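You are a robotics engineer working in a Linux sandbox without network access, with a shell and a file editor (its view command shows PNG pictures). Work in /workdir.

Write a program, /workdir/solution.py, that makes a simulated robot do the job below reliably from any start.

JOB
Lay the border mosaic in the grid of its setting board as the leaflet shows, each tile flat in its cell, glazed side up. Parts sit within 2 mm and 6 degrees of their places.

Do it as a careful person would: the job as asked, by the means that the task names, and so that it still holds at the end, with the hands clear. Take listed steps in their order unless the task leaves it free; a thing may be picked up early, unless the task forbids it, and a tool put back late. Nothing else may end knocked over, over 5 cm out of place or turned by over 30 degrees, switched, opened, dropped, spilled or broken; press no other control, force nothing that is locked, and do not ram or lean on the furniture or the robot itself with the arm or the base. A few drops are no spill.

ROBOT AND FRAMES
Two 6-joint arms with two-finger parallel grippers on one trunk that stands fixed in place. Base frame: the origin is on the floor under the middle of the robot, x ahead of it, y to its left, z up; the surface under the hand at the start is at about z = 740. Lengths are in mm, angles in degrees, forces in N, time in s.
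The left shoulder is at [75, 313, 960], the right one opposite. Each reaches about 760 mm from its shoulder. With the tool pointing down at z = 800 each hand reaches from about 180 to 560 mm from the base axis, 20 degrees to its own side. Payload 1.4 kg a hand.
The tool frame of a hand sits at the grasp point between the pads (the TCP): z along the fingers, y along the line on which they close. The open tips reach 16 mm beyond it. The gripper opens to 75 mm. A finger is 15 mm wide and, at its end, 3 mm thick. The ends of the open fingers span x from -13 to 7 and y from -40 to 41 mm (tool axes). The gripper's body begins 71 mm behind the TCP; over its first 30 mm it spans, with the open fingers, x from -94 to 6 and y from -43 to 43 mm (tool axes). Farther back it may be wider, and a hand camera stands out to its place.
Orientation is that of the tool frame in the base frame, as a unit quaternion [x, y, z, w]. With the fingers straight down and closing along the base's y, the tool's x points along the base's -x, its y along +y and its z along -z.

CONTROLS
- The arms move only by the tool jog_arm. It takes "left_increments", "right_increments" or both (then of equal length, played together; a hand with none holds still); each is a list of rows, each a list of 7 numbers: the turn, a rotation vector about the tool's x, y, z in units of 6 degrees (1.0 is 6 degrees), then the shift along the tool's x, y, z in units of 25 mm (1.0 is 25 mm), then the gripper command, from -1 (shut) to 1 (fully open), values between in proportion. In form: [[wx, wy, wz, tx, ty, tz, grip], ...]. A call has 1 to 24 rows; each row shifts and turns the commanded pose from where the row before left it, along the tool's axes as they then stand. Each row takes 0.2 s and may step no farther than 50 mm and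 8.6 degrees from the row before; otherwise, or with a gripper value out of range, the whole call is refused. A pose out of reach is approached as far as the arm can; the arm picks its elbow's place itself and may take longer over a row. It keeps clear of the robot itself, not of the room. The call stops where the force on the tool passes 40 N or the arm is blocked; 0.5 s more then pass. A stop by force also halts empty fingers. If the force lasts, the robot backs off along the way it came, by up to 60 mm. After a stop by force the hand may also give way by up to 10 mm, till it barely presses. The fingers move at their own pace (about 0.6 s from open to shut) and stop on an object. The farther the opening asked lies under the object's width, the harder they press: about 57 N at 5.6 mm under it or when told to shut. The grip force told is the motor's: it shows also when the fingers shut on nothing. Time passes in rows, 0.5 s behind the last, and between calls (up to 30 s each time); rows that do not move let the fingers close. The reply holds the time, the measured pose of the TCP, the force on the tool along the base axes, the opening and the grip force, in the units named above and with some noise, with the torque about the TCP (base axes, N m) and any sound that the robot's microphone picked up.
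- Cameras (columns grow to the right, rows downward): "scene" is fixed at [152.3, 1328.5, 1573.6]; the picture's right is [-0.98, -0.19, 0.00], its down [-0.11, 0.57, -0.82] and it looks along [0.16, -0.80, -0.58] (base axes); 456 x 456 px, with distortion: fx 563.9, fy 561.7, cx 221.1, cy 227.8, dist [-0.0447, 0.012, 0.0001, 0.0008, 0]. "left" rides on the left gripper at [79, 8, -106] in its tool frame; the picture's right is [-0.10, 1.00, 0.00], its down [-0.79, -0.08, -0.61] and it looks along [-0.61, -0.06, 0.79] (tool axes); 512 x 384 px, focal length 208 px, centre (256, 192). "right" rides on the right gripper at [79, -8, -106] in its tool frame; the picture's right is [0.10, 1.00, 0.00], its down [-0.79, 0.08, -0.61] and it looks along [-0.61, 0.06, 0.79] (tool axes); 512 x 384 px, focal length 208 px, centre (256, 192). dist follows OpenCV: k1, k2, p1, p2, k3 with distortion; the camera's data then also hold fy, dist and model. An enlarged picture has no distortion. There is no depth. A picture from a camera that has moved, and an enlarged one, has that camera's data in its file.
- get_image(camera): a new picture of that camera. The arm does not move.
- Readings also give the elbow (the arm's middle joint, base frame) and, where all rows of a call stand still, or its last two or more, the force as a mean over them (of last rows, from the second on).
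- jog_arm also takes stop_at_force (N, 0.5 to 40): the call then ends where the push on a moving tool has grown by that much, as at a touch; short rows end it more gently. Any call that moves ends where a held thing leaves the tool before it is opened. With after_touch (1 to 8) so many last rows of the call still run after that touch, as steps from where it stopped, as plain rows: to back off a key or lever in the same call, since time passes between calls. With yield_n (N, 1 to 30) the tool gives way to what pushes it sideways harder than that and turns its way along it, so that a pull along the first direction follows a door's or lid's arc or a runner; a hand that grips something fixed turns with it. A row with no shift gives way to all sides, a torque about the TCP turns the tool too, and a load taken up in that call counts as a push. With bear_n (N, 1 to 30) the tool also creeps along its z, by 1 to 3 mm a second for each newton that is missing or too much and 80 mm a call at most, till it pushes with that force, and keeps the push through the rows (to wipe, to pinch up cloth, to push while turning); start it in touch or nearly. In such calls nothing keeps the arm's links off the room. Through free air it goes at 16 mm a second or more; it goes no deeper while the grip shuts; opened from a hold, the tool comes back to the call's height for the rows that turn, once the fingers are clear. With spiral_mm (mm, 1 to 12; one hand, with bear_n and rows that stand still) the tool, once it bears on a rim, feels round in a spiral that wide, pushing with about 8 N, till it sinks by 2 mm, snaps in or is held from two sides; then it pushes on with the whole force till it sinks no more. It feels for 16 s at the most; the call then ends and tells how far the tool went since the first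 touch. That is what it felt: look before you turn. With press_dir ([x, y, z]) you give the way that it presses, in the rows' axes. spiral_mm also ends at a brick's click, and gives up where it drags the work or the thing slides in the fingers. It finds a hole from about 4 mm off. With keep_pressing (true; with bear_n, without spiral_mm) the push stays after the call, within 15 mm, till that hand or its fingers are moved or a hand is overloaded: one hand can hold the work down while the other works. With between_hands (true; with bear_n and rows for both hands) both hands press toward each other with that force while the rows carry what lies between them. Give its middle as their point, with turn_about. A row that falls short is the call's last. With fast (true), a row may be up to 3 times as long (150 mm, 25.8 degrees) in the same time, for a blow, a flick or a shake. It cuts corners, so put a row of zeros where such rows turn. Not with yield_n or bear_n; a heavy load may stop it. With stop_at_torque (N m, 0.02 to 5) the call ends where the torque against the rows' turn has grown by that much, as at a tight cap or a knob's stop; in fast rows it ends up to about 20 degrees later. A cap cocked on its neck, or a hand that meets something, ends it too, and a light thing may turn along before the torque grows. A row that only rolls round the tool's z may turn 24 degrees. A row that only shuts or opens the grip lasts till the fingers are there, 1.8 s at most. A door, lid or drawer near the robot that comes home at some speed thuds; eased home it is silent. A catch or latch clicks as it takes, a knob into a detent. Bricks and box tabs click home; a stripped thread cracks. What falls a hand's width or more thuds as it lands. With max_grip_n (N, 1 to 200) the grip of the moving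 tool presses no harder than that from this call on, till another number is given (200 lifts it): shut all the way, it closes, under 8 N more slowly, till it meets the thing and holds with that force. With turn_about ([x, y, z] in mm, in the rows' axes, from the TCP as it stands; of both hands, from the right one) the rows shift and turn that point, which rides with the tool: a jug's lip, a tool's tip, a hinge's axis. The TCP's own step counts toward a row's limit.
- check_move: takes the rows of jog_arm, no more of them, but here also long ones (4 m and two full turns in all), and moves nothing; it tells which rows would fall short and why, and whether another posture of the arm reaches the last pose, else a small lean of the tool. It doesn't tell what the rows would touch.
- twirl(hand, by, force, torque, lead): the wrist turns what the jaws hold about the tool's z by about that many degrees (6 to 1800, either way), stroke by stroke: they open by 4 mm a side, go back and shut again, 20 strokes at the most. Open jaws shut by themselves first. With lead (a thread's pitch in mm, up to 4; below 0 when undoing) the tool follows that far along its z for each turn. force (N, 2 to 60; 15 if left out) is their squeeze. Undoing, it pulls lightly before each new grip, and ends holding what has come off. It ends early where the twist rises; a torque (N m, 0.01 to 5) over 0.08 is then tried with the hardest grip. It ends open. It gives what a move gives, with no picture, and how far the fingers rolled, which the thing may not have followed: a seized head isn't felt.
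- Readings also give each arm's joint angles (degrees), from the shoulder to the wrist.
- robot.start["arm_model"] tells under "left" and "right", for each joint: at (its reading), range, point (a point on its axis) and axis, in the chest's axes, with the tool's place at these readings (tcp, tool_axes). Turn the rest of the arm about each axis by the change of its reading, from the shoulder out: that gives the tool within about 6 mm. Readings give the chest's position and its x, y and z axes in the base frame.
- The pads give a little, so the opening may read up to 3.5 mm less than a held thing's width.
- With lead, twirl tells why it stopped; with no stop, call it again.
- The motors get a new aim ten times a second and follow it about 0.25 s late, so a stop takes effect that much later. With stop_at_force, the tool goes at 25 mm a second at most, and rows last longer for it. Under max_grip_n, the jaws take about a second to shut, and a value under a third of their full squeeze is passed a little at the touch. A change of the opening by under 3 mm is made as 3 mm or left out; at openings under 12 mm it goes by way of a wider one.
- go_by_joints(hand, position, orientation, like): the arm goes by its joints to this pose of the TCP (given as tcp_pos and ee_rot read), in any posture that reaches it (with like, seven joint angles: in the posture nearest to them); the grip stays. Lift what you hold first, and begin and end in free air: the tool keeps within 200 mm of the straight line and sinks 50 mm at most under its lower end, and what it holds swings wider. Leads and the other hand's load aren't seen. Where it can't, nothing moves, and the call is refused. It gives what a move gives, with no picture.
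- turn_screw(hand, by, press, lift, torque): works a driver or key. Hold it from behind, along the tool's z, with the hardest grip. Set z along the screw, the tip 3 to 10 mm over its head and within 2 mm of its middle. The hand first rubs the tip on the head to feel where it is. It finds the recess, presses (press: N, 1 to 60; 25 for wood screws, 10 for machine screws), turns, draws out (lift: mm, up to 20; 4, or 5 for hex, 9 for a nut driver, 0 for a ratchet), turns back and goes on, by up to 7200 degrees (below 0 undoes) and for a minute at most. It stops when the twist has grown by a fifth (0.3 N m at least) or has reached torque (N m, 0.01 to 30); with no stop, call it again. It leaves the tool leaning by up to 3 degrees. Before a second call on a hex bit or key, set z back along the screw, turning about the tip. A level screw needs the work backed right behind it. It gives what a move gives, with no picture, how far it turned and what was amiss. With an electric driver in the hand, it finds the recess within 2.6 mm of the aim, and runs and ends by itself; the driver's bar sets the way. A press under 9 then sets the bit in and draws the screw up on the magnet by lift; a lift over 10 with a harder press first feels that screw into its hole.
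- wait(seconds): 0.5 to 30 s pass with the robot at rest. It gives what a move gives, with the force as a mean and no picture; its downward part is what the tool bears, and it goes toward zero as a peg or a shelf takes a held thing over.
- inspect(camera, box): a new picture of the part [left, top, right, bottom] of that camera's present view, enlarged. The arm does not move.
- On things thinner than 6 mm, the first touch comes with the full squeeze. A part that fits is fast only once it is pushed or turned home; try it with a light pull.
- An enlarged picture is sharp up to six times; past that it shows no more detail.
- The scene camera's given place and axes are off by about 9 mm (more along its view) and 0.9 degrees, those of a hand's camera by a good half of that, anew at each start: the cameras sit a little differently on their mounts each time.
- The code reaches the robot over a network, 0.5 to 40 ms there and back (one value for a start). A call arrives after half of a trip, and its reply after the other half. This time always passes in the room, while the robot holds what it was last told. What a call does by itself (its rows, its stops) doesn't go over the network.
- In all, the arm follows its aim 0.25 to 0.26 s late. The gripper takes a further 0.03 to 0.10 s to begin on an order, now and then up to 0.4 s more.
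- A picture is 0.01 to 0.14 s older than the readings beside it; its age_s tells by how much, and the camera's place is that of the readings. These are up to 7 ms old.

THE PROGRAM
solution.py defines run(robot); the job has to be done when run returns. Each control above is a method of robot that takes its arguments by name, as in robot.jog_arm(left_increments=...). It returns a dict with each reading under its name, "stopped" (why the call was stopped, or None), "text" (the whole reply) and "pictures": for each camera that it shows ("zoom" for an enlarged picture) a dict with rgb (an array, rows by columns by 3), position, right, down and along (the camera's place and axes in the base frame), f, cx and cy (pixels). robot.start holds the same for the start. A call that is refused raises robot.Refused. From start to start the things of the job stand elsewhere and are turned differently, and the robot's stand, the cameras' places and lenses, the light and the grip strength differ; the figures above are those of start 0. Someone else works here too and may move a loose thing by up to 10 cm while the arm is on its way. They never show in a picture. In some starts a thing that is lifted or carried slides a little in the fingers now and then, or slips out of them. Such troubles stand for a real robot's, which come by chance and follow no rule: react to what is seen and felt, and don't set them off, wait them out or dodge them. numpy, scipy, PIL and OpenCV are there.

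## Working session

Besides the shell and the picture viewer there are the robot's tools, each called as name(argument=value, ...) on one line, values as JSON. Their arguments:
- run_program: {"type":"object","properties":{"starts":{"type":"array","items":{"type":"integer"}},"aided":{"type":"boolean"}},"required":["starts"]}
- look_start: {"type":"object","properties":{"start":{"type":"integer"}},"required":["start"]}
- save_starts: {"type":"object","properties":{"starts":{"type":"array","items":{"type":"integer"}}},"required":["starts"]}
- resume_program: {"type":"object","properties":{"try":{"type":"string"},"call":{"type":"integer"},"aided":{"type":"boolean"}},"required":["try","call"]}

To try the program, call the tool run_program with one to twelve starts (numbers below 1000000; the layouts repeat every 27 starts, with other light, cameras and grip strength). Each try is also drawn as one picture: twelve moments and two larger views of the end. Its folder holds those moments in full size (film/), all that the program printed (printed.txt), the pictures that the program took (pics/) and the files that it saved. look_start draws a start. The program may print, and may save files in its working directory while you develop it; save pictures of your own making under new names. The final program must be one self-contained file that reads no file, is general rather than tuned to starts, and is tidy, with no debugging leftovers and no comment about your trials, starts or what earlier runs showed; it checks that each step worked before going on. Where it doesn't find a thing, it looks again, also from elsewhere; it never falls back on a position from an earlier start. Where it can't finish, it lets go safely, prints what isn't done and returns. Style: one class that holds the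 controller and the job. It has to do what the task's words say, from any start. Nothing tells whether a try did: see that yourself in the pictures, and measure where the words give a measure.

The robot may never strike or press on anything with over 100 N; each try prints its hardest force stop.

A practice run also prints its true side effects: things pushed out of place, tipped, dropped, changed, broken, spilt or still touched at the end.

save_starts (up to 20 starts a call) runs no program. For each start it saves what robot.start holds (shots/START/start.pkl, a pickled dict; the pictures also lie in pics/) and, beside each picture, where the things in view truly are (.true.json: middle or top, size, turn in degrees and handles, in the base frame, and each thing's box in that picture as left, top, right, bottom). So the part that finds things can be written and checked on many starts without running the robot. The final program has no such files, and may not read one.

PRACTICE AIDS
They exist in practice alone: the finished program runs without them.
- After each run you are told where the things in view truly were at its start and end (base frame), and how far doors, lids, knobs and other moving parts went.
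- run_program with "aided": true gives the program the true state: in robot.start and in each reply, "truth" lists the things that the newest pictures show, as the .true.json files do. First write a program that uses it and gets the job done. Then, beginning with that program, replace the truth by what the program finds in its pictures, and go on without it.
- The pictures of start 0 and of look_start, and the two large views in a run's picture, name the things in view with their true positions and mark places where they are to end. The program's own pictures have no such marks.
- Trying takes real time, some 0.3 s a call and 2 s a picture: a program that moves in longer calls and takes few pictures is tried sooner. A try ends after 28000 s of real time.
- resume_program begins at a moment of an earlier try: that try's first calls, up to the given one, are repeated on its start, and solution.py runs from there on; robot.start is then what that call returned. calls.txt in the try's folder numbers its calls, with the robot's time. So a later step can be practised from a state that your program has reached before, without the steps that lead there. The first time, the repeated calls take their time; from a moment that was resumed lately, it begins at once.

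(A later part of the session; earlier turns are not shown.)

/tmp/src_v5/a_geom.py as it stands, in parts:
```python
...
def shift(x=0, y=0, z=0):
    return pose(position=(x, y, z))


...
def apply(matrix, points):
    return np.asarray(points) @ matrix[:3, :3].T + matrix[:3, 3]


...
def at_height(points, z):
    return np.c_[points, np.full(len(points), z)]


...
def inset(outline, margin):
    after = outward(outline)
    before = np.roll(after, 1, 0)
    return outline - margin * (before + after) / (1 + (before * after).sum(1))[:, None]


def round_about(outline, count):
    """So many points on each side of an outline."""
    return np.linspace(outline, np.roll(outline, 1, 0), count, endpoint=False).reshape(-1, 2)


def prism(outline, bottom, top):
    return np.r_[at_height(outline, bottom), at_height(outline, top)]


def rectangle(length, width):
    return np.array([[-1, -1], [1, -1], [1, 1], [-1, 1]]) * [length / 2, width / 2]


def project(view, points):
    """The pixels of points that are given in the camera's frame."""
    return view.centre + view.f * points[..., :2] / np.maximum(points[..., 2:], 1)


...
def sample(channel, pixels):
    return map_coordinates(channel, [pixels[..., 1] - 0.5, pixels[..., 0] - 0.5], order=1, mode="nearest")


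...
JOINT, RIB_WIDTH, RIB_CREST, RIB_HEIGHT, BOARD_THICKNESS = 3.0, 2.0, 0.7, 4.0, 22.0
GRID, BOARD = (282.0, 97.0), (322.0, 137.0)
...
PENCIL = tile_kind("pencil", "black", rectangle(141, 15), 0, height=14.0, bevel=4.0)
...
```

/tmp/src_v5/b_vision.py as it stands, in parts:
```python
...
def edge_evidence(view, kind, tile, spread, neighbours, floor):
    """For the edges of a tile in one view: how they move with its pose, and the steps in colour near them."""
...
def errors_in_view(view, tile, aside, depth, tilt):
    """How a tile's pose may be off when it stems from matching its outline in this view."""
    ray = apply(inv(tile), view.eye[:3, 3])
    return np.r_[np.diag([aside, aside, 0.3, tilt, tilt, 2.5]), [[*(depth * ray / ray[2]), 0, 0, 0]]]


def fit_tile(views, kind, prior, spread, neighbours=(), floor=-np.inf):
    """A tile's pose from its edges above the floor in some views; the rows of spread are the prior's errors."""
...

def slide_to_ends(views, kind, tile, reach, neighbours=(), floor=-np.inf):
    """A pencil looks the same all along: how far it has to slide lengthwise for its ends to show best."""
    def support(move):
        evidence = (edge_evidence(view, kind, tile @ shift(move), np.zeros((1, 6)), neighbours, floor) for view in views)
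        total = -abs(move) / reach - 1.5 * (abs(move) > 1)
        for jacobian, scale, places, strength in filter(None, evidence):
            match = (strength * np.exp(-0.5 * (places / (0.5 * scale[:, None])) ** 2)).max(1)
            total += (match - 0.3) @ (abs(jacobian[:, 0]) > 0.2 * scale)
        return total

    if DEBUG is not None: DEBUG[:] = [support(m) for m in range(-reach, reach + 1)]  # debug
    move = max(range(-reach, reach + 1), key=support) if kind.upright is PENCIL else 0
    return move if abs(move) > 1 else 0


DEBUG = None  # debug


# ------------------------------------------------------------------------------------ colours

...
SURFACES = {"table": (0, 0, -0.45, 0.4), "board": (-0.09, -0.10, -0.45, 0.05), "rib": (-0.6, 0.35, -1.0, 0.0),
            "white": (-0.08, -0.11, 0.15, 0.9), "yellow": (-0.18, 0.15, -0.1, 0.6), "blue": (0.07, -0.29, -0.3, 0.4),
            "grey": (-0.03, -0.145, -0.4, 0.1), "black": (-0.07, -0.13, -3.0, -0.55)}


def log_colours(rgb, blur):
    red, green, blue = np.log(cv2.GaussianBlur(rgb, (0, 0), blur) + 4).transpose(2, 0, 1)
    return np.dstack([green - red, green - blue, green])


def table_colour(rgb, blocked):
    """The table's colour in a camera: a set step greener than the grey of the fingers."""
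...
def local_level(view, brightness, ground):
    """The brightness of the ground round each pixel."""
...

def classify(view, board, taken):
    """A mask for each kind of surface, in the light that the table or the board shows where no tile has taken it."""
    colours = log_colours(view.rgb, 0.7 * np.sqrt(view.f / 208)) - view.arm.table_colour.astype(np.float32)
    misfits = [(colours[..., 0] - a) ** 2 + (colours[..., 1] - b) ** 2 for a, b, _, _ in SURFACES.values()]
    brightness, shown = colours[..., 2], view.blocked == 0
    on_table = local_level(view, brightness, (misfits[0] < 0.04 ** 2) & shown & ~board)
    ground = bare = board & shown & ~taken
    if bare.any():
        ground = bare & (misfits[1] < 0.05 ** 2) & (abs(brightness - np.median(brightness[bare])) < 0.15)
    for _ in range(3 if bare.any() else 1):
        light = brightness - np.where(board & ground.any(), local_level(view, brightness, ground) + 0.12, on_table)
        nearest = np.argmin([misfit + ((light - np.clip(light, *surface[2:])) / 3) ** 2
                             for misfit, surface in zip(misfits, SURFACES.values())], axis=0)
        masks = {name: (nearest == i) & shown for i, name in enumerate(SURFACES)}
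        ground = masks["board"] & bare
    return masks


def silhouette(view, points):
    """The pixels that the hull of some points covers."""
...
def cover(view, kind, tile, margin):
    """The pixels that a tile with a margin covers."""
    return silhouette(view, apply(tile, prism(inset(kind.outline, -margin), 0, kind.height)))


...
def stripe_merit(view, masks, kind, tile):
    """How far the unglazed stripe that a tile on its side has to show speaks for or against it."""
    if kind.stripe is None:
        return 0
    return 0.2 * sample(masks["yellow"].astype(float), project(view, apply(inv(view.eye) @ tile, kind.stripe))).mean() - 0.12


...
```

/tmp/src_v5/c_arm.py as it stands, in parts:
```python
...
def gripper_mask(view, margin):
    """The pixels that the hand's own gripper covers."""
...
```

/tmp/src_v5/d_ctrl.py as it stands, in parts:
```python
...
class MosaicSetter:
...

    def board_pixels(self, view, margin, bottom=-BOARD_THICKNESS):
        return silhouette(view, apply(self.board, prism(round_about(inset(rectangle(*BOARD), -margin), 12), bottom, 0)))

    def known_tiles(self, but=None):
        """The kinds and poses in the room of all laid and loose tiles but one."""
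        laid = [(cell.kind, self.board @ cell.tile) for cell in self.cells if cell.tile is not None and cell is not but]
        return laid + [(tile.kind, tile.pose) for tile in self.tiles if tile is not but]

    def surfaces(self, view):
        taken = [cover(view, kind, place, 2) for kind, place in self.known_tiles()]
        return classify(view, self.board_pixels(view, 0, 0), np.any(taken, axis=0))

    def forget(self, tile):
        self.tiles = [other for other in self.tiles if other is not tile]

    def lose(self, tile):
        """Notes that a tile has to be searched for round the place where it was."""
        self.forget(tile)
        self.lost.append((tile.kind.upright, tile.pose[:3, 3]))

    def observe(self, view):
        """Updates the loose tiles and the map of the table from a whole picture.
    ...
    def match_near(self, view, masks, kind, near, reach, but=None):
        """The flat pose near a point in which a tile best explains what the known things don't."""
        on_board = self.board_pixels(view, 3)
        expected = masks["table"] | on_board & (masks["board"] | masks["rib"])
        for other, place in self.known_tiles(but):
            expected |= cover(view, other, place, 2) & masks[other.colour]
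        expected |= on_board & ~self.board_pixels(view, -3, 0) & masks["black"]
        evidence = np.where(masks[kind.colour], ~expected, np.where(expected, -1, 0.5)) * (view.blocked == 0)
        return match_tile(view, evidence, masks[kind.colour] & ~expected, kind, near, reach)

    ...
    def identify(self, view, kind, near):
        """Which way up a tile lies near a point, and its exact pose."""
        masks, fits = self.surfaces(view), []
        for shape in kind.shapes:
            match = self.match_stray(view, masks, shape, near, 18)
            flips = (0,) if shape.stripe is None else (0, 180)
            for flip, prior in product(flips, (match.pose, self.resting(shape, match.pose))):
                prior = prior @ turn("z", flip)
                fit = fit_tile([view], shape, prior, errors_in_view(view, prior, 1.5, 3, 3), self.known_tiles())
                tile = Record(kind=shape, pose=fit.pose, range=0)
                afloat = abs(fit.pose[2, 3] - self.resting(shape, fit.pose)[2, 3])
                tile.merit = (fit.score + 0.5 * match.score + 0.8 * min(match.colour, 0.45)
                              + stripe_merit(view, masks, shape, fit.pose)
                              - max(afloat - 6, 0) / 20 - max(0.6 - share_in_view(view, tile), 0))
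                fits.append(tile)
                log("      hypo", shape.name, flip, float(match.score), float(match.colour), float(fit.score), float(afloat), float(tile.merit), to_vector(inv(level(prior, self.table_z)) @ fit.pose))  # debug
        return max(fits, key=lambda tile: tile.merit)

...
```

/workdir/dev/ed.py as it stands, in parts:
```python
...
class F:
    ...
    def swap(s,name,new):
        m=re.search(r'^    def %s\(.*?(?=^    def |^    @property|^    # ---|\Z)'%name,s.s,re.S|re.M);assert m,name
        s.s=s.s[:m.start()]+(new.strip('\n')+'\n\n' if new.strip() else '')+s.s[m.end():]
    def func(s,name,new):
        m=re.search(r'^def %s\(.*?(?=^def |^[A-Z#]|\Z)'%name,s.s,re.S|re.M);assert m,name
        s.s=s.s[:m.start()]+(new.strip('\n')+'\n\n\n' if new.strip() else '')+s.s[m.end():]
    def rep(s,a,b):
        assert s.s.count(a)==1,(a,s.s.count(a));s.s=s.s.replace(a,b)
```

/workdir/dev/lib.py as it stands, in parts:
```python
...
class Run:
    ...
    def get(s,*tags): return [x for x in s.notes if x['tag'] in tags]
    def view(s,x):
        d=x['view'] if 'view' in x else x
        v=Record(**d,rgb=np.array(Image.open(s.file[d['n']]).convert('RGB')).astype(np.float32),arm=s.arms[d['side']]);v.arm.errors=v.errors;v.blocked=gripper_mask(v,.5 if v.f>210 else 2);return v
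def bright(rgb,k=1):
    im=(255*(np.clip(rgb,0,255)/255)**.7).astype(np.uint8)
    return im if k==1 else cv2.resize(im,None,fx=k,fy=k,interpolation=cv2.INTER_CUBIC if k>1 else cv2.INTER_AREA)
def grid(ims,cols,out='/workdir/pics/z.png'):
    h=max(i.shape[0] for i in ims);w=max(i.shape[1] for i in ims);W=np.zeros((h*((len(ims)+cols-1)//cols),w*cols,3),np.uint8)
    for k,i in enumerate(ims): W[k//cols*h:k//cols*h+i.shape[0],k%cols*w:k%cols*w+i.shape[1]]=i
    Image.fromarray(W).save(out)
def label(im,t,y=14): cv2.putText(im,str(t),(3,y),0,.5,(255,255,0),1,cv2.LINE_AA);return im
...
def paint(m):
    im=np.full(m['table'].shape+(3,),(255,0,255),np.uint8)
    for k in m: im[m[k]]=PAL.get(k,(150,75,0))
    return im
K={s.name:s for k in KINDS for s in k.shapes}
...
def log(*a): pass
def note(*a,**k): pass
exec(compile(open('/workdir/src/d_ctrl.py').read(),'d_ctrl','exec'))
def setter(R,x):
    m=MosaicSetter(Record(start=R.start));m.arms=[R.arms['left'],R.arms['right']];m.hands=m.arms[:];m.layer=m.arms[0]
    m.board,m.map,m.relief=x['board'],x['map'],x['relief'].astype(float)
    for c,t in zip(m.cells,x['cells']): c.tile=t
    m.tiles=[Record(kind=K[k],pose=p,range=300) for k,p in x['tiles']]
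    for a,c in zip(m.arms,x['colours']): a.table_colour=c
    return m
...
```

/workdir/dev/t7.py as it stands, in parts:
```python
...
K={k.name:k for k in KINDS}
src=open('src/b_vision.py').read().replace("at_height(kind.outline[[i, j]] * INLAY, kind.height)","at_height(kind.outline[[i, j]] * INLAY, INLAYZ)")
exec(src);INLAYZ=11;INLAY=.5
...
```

View /workdir/pics/z.png

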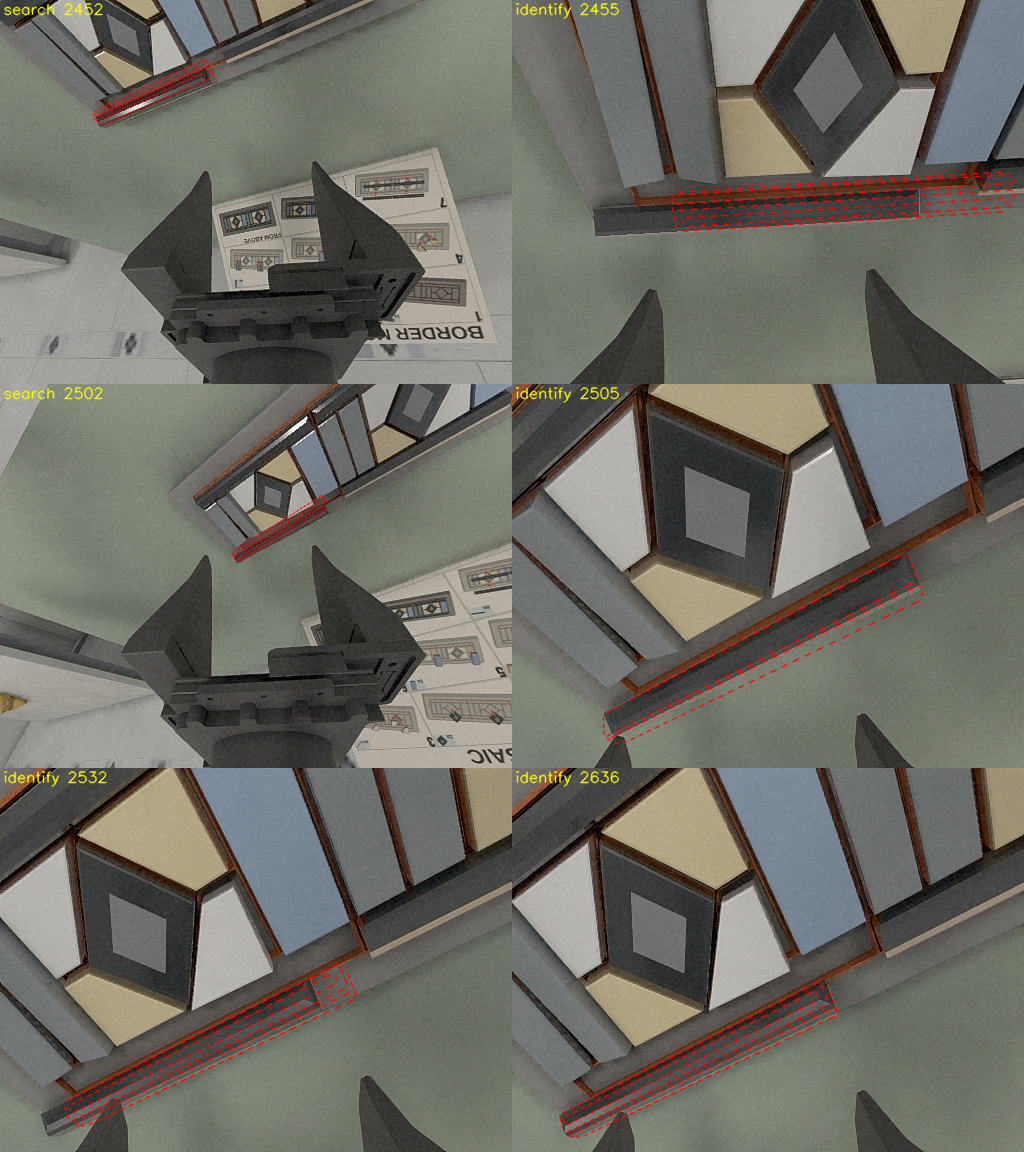

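```bash
cd /workdir && cat dev/t29.py; cat > dev/t42.py <<'EOF'
exec(open('/workdir/dev/lib.py').read())
R=Run(sys.argv[1]);ns=[int(a) for a in sys.argv[2:]];ims=[]
for x in R.get('search','identify'):
    if x['n'] in ns:
        m=setter(R,x);v=R.view(x);ims+=[label(bright(v.rgb),x['n']),paint(m.surfaces(v))]
grid(ims,2)
EOF
python3 dev/t42.py 024_start12 2452 2455 2505 2636; grep -c slipped runs/*/log.txt | grep -v ":0"; grep -c DROP runs/*/log.txt | grep -v ":0"
```

```text
exec(open('dev/lib.py').read())
R=Run(sys.argv[1]);ns=[int(a) for a in sys.argv[2:]]
if ns:
    def log(*a): print(*[f'{x:.2f}' if isinstance(x,float) else x for x in a])
for x in R.get('identify'):
    if x['n'] in ns or not ns:
        v=R.view(x);m=setter(R,x);t=m.identify(v,K[x['kind']],x['near']);print(x['n'],t.kind.name,t.pose[:3,3],'%.0f %.0f %.2f'%(heading(t.pose[:,0]),slope(t.pose),t.merit),'| was',x['shape'],flush=True)
runs/019_start4/log.txt:1
runs/022_start0/log.txt:7
runs/023_start0/log.txt:1
runs/023_start12/log.txt:15
runs/023_start4/log.txt:1
runs/024_start4/log.txt:1
runs/022_start0/log.txt:7
runs/023_start12/log.txt:14
runs/023_start4/log.txt:1
```

View /workdir/pics/z.png

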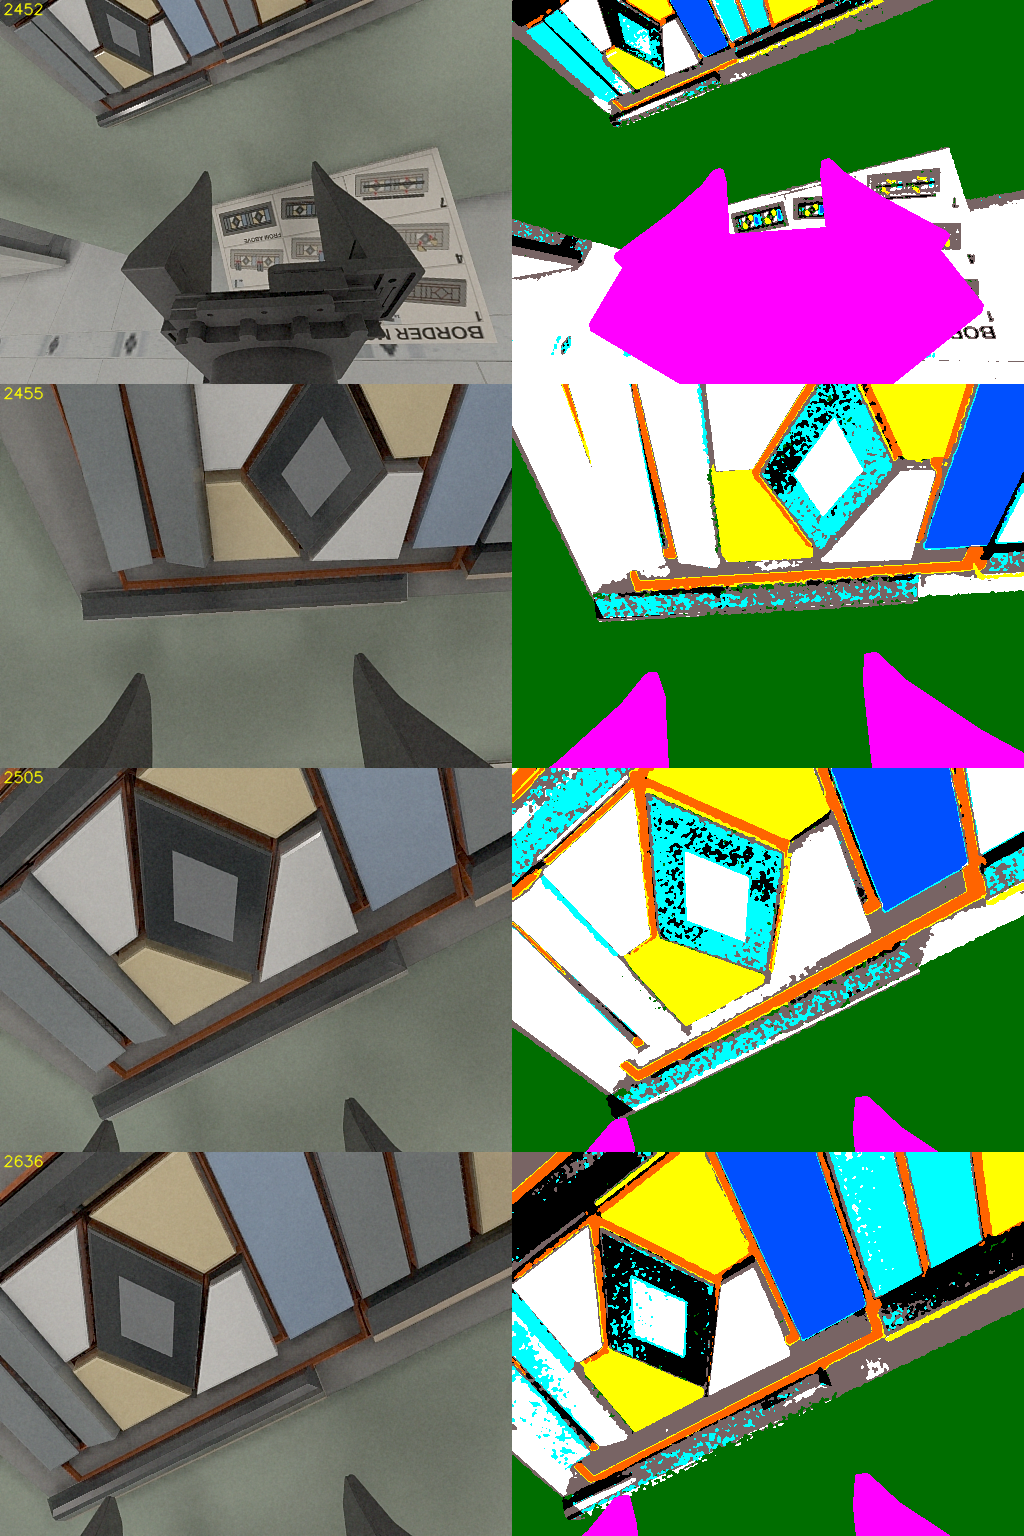

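```bash
cd /workdir && cat > dev/t43.py <<'EOF'
exec(open('/workdir/dev/lib.py').read())
from collections import defaultdict
for name in sys.argv[1:]:
    R=Run(name);D=defaultdict(list)
    for x in R.get('observe')[:40]:
        v=R.view(x);c=log_colours(v.rgb,1);tc=table_colour(v.rgb,gripper_mask(v,0));tb=(norm(c[...,:2]-tc[:2],axis=2)<.04)&(v.blocked==0)
        L=local_level(v,c[...,2],tb)
        for k,p,s,_ in x['found']:
            f=silhouette(v,apply(p,at_height(inset(K[k].outline,3),11)))&(v.blocked==0)
            if f.sum()>30: D[K[k].colour].append(np.median((c[...,2]-L)[f]))
    print(name,{k:np.percentile(a,[10,50,90]).round(2).tolist() for k,a in sorted(D.items())})
EOF
python3 dev/t43.py 024_start12 024_start4 022_start10 017_start6 017_start7 016_start1 016_start5 017_start13
```

```text
024_start12 {'black': [-1.13, -0.92, -0.56], 'blue': [0.07, 0.12, 0.18], 'grey': [-0.13, -0.09, -0.05], 'white': [0.33, 0.38, 0.42], 'yellow': [0.25, 0.29, 0.35]}
024_start4 {'black': [-0.92, -0.67, -0.51], 'blue': [0.03, 0.08, 0.12], 'grey': [-0.14, -0.09, -0.06], 'white': [0.35, 0.42, 0.6], 'yellow': [0.2, 0.29, 0.46]}
022_start10 {'black': [-1.0, -0.75, -0.59], 'blue': [0.04, 0.08, 0.11], 'grey': [-0.15, -0.1, -0.03], 'white': [0.34, 0.39, 0.41], 'yellow': [0.25, 0.27, 0.31]}
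017_start6 {'black': [-1.08, -0.73, -0.66], 'blue': [0.05, 0.1, 0.11], 'grey': [-0.15, -0.09, -0.07], 'white': [0.35, 0.38, 0.43], 'yellow': [0.26, 0.33, 0.53]}
017_start7 {'black': [-1.07, -0.69, -0.55], 'blue': [0.03, 0.06, 0.13], 'grey': [-0.13, -0.1, -0.06], 'white': [0.37, 0.42, 0.46], 'yellow': [0.24, 0.3, 0.56]}
016_start1 {'black': [-1.02, -0.84, -0.56], 'blue': [0.03, 0.04, 0.12], 'grey': [-0.14, -0.09, -0.07], 'white': [0.33, 0.38, 0.41], 'yellow': [0.22, 0.25, 0.28]}
016_start5 {'black': [-0.91, -0.79, -0.61], 'blue': [0.07, 0.12, 0.15], 'grey': [-0.14, -0.1, 0.06], 'white': [0.34, 0.39, 0.41], 'yellow': [0.24, 0.3, 0.41]}
017_start13 {'black': [-1.09, -0.87, -0.58], 'blue': [0.05, 0.08, 0.13], 'grey': [-0.18, -0.09, -0.04], 'white': [0.37, 0.4, 0.43], 'yellow': [0.24, 0.29, 0.31]}
```

```bash
cd /workdir && export OMP_NUM_THREADS=1; nproc; (for r in 022_start0 023_start12 023_start4 024_start4; do python3 dev/t29.py $r > /tmp/id_old_$r.txt 2>&1 & done; wait); cat > /tmp/e1.py <<'EOF'
exec(open('dev/ed.py').read())
with F('src/b_vision.py') as f:
    f.rep('''"black": (-0.07, -0.13, -3.0, -0.55)}
''','''"black": (-0.07, -0.13, -3.0, -0.55)}
# The usual log(G) of the upper faces by which the light on the board is gauged.
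GAUGES = {"board": -0.12, "white": 0.39, "yellow": 0.28, "blue": 0.09, "grey": -0.09}
''')
    f.func('classify','''
def classify(view, board, faces):
    """A mask for each kind of surface; on the board, the light is gauged by the faces that are known to be there."""
    colours = log_colours(view.rgb, 0.7 * np.sqrt(view.f / 208)) - view.arm.table_colour.astype(np.float32)
    misfits = {name: (colours[..., 0] - a) ** 2 + (colours[..., 1] - b) ** 2 for name, (a, b, _, _) in SURFACES.items()}
    brightness, shown = colours[..., 2], view.blocked == 0
    on_table = local_level(view, brightness, (misfits["table"] < 0.04 ** 2) & shown & ~board)
    lighting = brightness - sum(GAUGES[name] * face for name, face in faces.items())
    ground = shown & np.any([face & (misfits[name] < 0.05 ** 2) for name, face in faces.items()], axis=0)
    if ground.any():
        ground &= abs(lighting - np.median(lighting[ground])) < 0.15
    for _ in range(3 if ground.any() else 1):
        light = brightness - np.where(board & ground.any(), local_level(view, lighting, ground), on_table)
        nearest = np.argmin([misfits[name] + ((light - np.clip(light, *surface[2:])) / 3) ** 2
                             for name, surface in SURFACES.items()], axis=0)
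        masks = {name: (nearest == i) & shown for i, name in enumerate(SURFACES)}
        ground = np.any([face & masks[name] for name, face in faces.items()], axis=0)
    return masks
''')
    f.func('slide_to_ends','''
def fit_with_ends(views, kind, prior, spread, reach, neighbours=(), floor=-np.inf):
    """Like fit_tile; as a pencil looks the same all along, it is also slid within reach till its ends show best."""
    def support(slide):
        total, tile = -abs(slide) / reach - 1.5 * (abs(slide) > 1), fit.pose @ shift(slide)
        evidence = (edge_evidence(view, kind, tile, np.zeros((1, 6)), neighbours, floor) for view in views)
        for jacobian, scale, places, strength in filter(None, evidence):
            match = (strength * np.exp(-0.5 * (places / (0.5 * scale[:, None])) ** 2)).max(1)
            total += (match - 0.3) @ (abs(jacobian[:, 0]) > 0.2 * scale)
        return total

    fit = fit_tile(views, kind, prior, spread, neighbours, floor)
    slide = max(range(-reach, reach + 1), key=support) if kind.upright is PENCIL else 0
    if abs(slide) > 1:
        fit = fit_tile(views, kind, fit.pose @ shift(slide), spread, neighbours, floor)
    fit.slid = abs(slide) > 1
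    return fit
''')
    f.rep('''DEBUG = None  # debug


''','')
    f.rep('''    return 0.2 * sample(masks["yellow"].astype(float), project(view, apply(inv(view.eye) @ tile, kind.stripe))).mean() - 0.12
''','''    pixels = project(view, apply(inv(view.eye) @ tile, kind.stripe))
    return 0.2 * sample(masks["yellow"].astype(float), pixels).mean() - 0.12
''')
with F('src/d_ctrl.py') as f:
    f.swap('board_pixels','''
    def board_pixels(self, view, margin, bottom=-BOARD_THICKNESS, top=0):
        outline = round_about(inset(rectangle(*BOARD), -margin), 12)
        return silhouette(view, apply(self.board, prism(outline, bottom, top)))
''')
    f.swap('surfaces','''
    def surfaces(self, view):
        board = self.board_pixels(view, 0, 0)
        faces = {"board": board.copy()}
        for kind, place in self.known_tiles():
            faces["board"] &= ~cover(view, kind, place, 2)
        for cell in self.cells:
            if cell.seated and cell.kind.colour in GAUGES:
                top = at_height(inset(cell.kind.outline, 3), cell.kind.height)
                face = silhouette(view, apply(self.board @ cell.tile, top))
                faces[cell.kind.colour] = faces.get(cell.kind.colour, False) | face
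        return classify(view, board, faces)
''')
    f.rep("~self.board_pixels(view, -3, 0) & masks","~self.board_pixels(view, -3, 0, PENCIL.height) & masks")
    f.rep('''                fit = fit_tile([view], shape, prior, errors_in_view(view, prior, 1.5, 3, 3), self.known_tiles())
''','''                spread = errors_in_view(view, prior, 1.5, 3, 3)
                fit = fit_with_ends([view], shape, prior, spread, 25, self.known_tiles())
''')
EOF
python3 /tmp/e1.py; sed -i 's/for c,t in zip(m.cells,x\[.cells.\]): c.tile=t/for c,t in zip(m.cells,x["cells"]): c.tile=t;c.seated=t is not None and t[2,3]<0/' dev/lib.py; python3 dev/t42.py 024_start12 2452 2455 2505 2636
```

```text
1
```

View /workdir/pics/z.png

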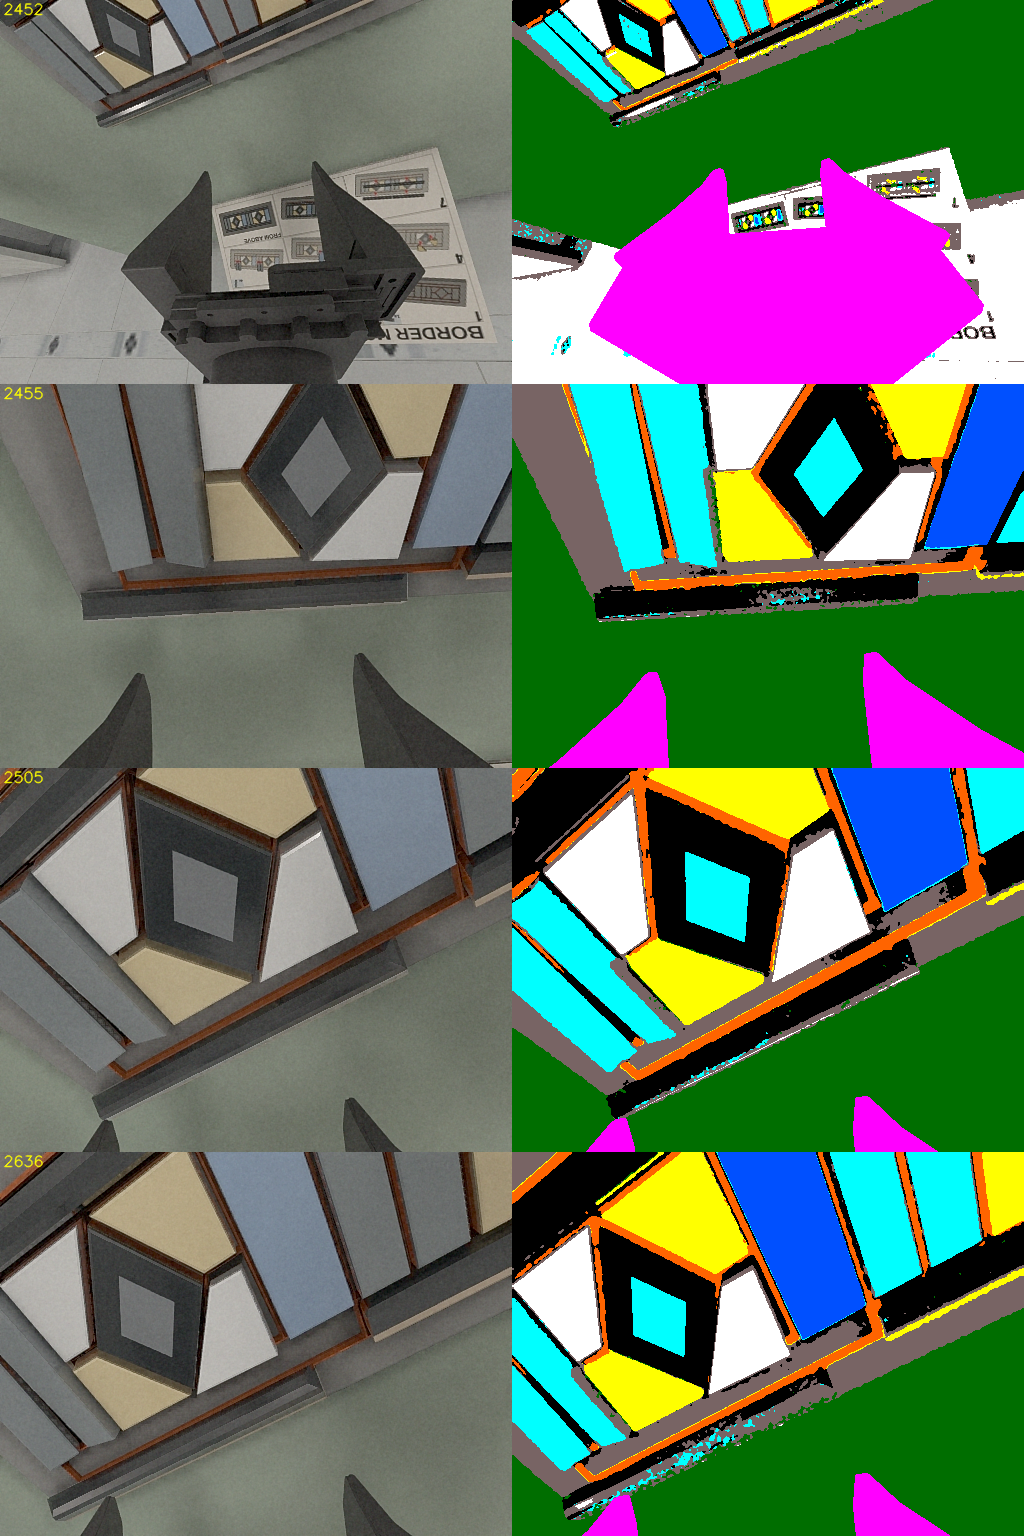

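```bash
cd /workdir && nproc; export OMP_NUM_THREADS=1; (for r in 022_start0 023_start12 023_start4 024_start4; do python3 dev/t29.py $r > /tmp/id_new_$r.txt 2>&1 & done; wait); for r in 022_start0 023_start12 023_start4 024_start4; do echo $r; paste -d'\n' /tmp/id_old_$r.txt /tmp/id_new_$r.txt | awk 'NR%2{a=$0;next}{if(a!=$0){print " old " a; print " new " $0}}' | cut -c1-100; done | head -120; python3 dev/t29.py 024_start12 2455 2505 2532 2636 2538 2515 2697 | cut -c1-150
```

```text
2
022_start0
 old 223 pencil on its side [540.79 276.62 731.91] 91 1 1.46 | was pencil on its side
 new 223 pencil on its side [540.94 278.84 731.57] 92 1 1.46 | was pencil on its side
 old 455 lozenge [414.94 237.69 764.15] 123 1 1.41 | was lozenge
 new 455 lozenge [414.94 237.69 764.15] 123 1 1.43 | was lozenge
 old 906 white corner [368.29 194.63 769.22] -35 3 0.43 | was white corner upside down
 new 906 white corner upside down [369.93 190.05 769.44] 126 3 0.42 | was white corner upside down
 old 926 white corner [364.39 333.15 769.04] -88 6 0.46 | was white corner upside down
 new 926 white corner [364.39 333.15 769.04] -88 6 0.45 | was white corner upside down
023_start12
 old 1283 narrow bar [466.02 164.02 767.67] 90 2 1.43 | was narrow bar
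 new 1283 narrow bar [466.02 164.02 767.67] 90 2 1.42 | was narrow bar
 old 1362 narrow bar [457.54 145.19 771.27] 75 1 1.37 | was narrow bar
 new 1362 narrow bar [457.55 145.19 771.27] 75 1 1.37 | was narrow bar
023_start4
024_start4
      hypo pencil 0 0.77 0.85 0.48 1.70 1.23 [  1.74  -4.9   26.74 -12.34   0.07  -0.38]
      hypo pencil 0 0.77 0.85 0.48 1.70 1.23 [  1.74  -4.9   26.74 -12.34   0.07  -0.38]
      hypo pencil on its side 0 0.57 0.58 0.46 4.74 0.99 [ 0.59 -4.04 30.74 11.47  0.64 -1.29]
      hypo pencil on its side 0 0.57 0.58 0.48 2.65 1.00 [ -0.2    5.16  19.35 -18.56   0.58  -1.58]
      hypo pencil on its side 180 0.57 0.58 0.50 1.23 1.03 [ 1.62 -2.18 23.18 -0.55 -0.41 -1.56]
      hypo pencil on its side 180 0.57 0.58 0.48 0.42 1.00 [-0.69 -4.35 21.58 33.67 -0.74 -1.6 ]
      hypo pencil upside down 0 0.52 0.00 0.44 1.46 0.70 [-1.62  0.37 27.46  0.04 -0.42 -0.  ]
      hypo pencil upside down 0 0.52 0.00 0.44 1.46 0.70 [-1.62  0.37 27.46  0.04 -0.42 -0.  ]
2455 pencil [522.16  64.74 764.9 ] 91 12 1.23 | was pencil
      hypo pencil 0 0.83 0.97 0.48 1.46 1.25 [ -0.51  -4.9   26.37 -11.93   1.14  -1.21]
      hypo pencil 0 0.83 0.97 0.48 1.46 1.25 [ -0.51  -4.9   26.37 -11.93   1.14  -1.21]
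      hypo pencil on its side 0 0.61 0.60 0.45 6.89 0.95 [ 2.38 10.04 15.11 -0.36 -1.19  1.28]
      hypo pencil on its side 0 0.61 0.60 0.45 6.89 0.95 [ 2.38 10.04 15.11 -0.36 -1.19  1.28]
      hypo pencil on its side 180 0.61 0.60 0.54 2.39 1.08 [ 0.35  3.   19.61 -0.39 -0.15  2.44]
      hypo pencil on its side 180 0.61 0.60 0.54 2.39 1.08 [ 0.35  3.   19.61 -0.39 -0.15  2.44]
      hypo pencil upside down 0 0.55 0.00 0.45 0.64 0.73 [ 0.75  0.25 26.64  2.61 -0.82  0.17]
      hypo pencil upside down 0 0.55 0.00 0.45 0.64 0.73 [ 0.75  0.25 26.64  2.61 -0.82  0.17]
2505 pencil [522.54  64.53 764.54] 90 12 1.25 | was pencil on its side
      hypo pencil 0 0.37 0.14 0.29 3.45 0.59 [-15.26   0.87  -3.45   4.21   4.83   1.46]
      hypo pencil 0 0.37 0.14 0.29 3.45 0.59 [-15.26   0.87  -3.45   4.21   4.83   1.46]
      hypo pencil on its side 0 0.37 0.12 0.33 3.09 0.50 [-2.27 -0.09  3.09 -3.05 -0.81 -0.13]
      hypo pencil on its side 0 0.37 0.12 0.33 3.09 0.50 [-2.27 -0.09  3.09 -3.05 -0.81 -0.13]
      hypo pencil on its side 180 0.37 0.12 0.37 2.31 0.54 [ 1.7   0.21  2.31  3.76 -2.79 -0.26]
      hypo pencil on its side 180 0.37 0.12 0.37 2.31 0.54 [ 1.7   0.21  2.31  3.76 -2.79 -0.26]
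      hypo pencil upside down 0 0.35 0.00 0.48 6.06 0.65 [-5.35  0.46  6.06  3.21 -1.34 -0.82]
      hypo pencil upside down 0 0.35 0.00 0.48 6.06 0.65 [-5.35  0.46  6.06  3.21 -1.34 -0.82]
2515 pencil upside down [ 278.54 -180.07  744.23] 90 3 0.65 | was pencil upside down
      hypo pencil 0 0.49 0.61 0.39 2.28 0.99 [ 0.12 -1.64 28.28  2.28  0.82  1.17]
      hypo pencil 0 0.49 0.61 0.39 2.28 0.99 [ 0.12 -1.64 28.28  2.28  0.82  1.17]
      hypo pencil on its side 0 0.40 0.37 0.63 3.51 1.01 [ 3.38  3.99 18.49  8.65  0.32  0.28]
      hypo pencil on its side 0 0.40 0.37 0.62 1.82 0.99 [  3.42   0.37  22.18 -12.39  -0.75  -0.44]
      hypo pencil on its side 180 0.40 0.37 0.52 9.42 0.73 [ 4.59  7.66 35.42 -3.26 -2.82  1.73]
      hypo pencil on its side 180 0.40 0.37 0.73 0.81 1.11 [-3.42  2.86 23.87 38.67  0.17 -0.02]
      hypo pencil upside down 0 0.35 0.00 0.55 0.66 0.73 [ 0.04 -3.41 23.86 -5.5   0.03 -0.47]
      hypo pencil upside down 0 0.35 0.00 0.55 0.66 0.73 [ 0.04 -3.41 23.86 -5.5   0.03 -0.47]
2532 pencil on its side [522.72  63.43 762.03] 90 39 1.11 | was pencil on its side
      hypo pencil 0 0.43 0.00 0.53 0.05 0.75 [-1.63  0.25 35.25  0.21 -0.51 -0.24]
      hypo pencil 0 0.43 0.00 0.53 0.05 0.75 [-1.63  0.25 35.25  0.21 -0.51 -0.24]
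      hypo pencil on its side 0 0.42 0.00 0.54 9.87 0.44 [ 0.08  2.71 25.33  2.2   0.17  0.23]
      hypo pencil on its side 0 0.42 0.00 0.54 9.87 0.44 [ 0.08  2.71 25.33  2.2   0.17  0.23]
      hypo pencil on its side 180 0.42 0.00 0.45 15.34 0.07 [-16.61   6.6   49.48  -3.73  -0.08   0.21]
      hypo pencil on its side 180 0.42 0.00 0.45 15.34 0.07 [-16.61   6.6   49.48  -3.73  -0.08   0.21]
      hypo pencil upside down 0 0.22 0.23 0.49 3.49 0.78 [-0.78  0.84 31.71 -2.99 -3.32 -1.45]
      hypo pencil upside down 0 0.22 0.23 0.49 3.49 0.78 [-0.78  0.84 31.71 -2.99 -3.32 -1.45]
2538 pencil upside down [511.68 218.53 769.88] 92 4 0.78 | was pencil upside down
      hypo pencil 0 0.43 0.50 0.41 1.72 0.99 [ 0.8  -1.62 27.72  2.93 -1.77 -1.51]
      hypo pencil 0 0.43 0.50 0.41 1.72 0.99 [ 0.8  -1.62 27.72  2.93 -1.77 -1.51]
      hypo pencil on its side 0 0.29 0.19 0.37 3.86 0.60 [-1.72  4.12 35.8   1.3   5.03 -0.9 ]
      hypo pencil on its side 0 0.29 0.19 0.35 3.09 0.53 [ 0.19 -0.69 28.89 -7.28  5.01 -1.03]
      hypo pencil on its side 180 0.29 0.19 0.38 1.11 0.55 [ 1.32 -4.23 33.08 -2.69  0.06 -3.96]
      hypo pencil on its side 180 0.29 0.19 0.31 1.85 0.49 [ -0.34  -2.76  33.82   3.32 -10.39   3.07]
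      hypo pencil upside down 0 0.35 0.00 0.70 0.82 0.88 [ 0.6  -3.92 25.15 -6.21  0.27 -0.55]
      hypo pencil upside down 0 0.35 0.00 0.70 0.82 0.88 [ 0.6  -3.92 25.15 -6.21  0.27 -0.55]
2636 pencil [519.89  67.13 765.88] 92 3 0.99 | was pencil on its side
      hypo pencil 0 0.81 0.89 0.50 1.12 1.27 [  0.34  -4.6   25.64 -11.95   0.06  -0.39]
      hypo pencil 0 0.81 0.89 0.50 1.12 1.27 [  0.34  -4.6   25.64 -11.95   0.06  -0.39]
      hypo pencil on its side 0 0.59 0.59 0.58 5.02 1.11 [-2.13 -6.25 31.02  8.31 -0.54 -0.14]
      hypo pencil on its side 0 0.59 0.59 0.50 8.20 0.92 [  3.92   6.88  13.8  -19.43  -0.32  -0.05]
      hypo pencil on its side 180 0.59 0.59 0.55 2.34 1.08 [-0.92 -2.78 19.66 -0.62 -0.33  0.55]
      hypo pencil on its side 180 0.59 0.59 0.54 1.49 1.07 [-0.89 -2.09 20.51 37.28  0.16  0.15]
      hypo pencil upside down 0 0.54 0.00 0.46 0.57 0.73 [-0.61  1.11 26.57  3.01 -0.86  0.37]
      hypo pencil upside down 0 0.54 0.00 0.46 0.57 0.73 [-0.61  1.11 26.57  3.01 -0.86  0.37]
2697 pencil [523.51  66.11 763.81] 91 12 1.27 | was pencil
```

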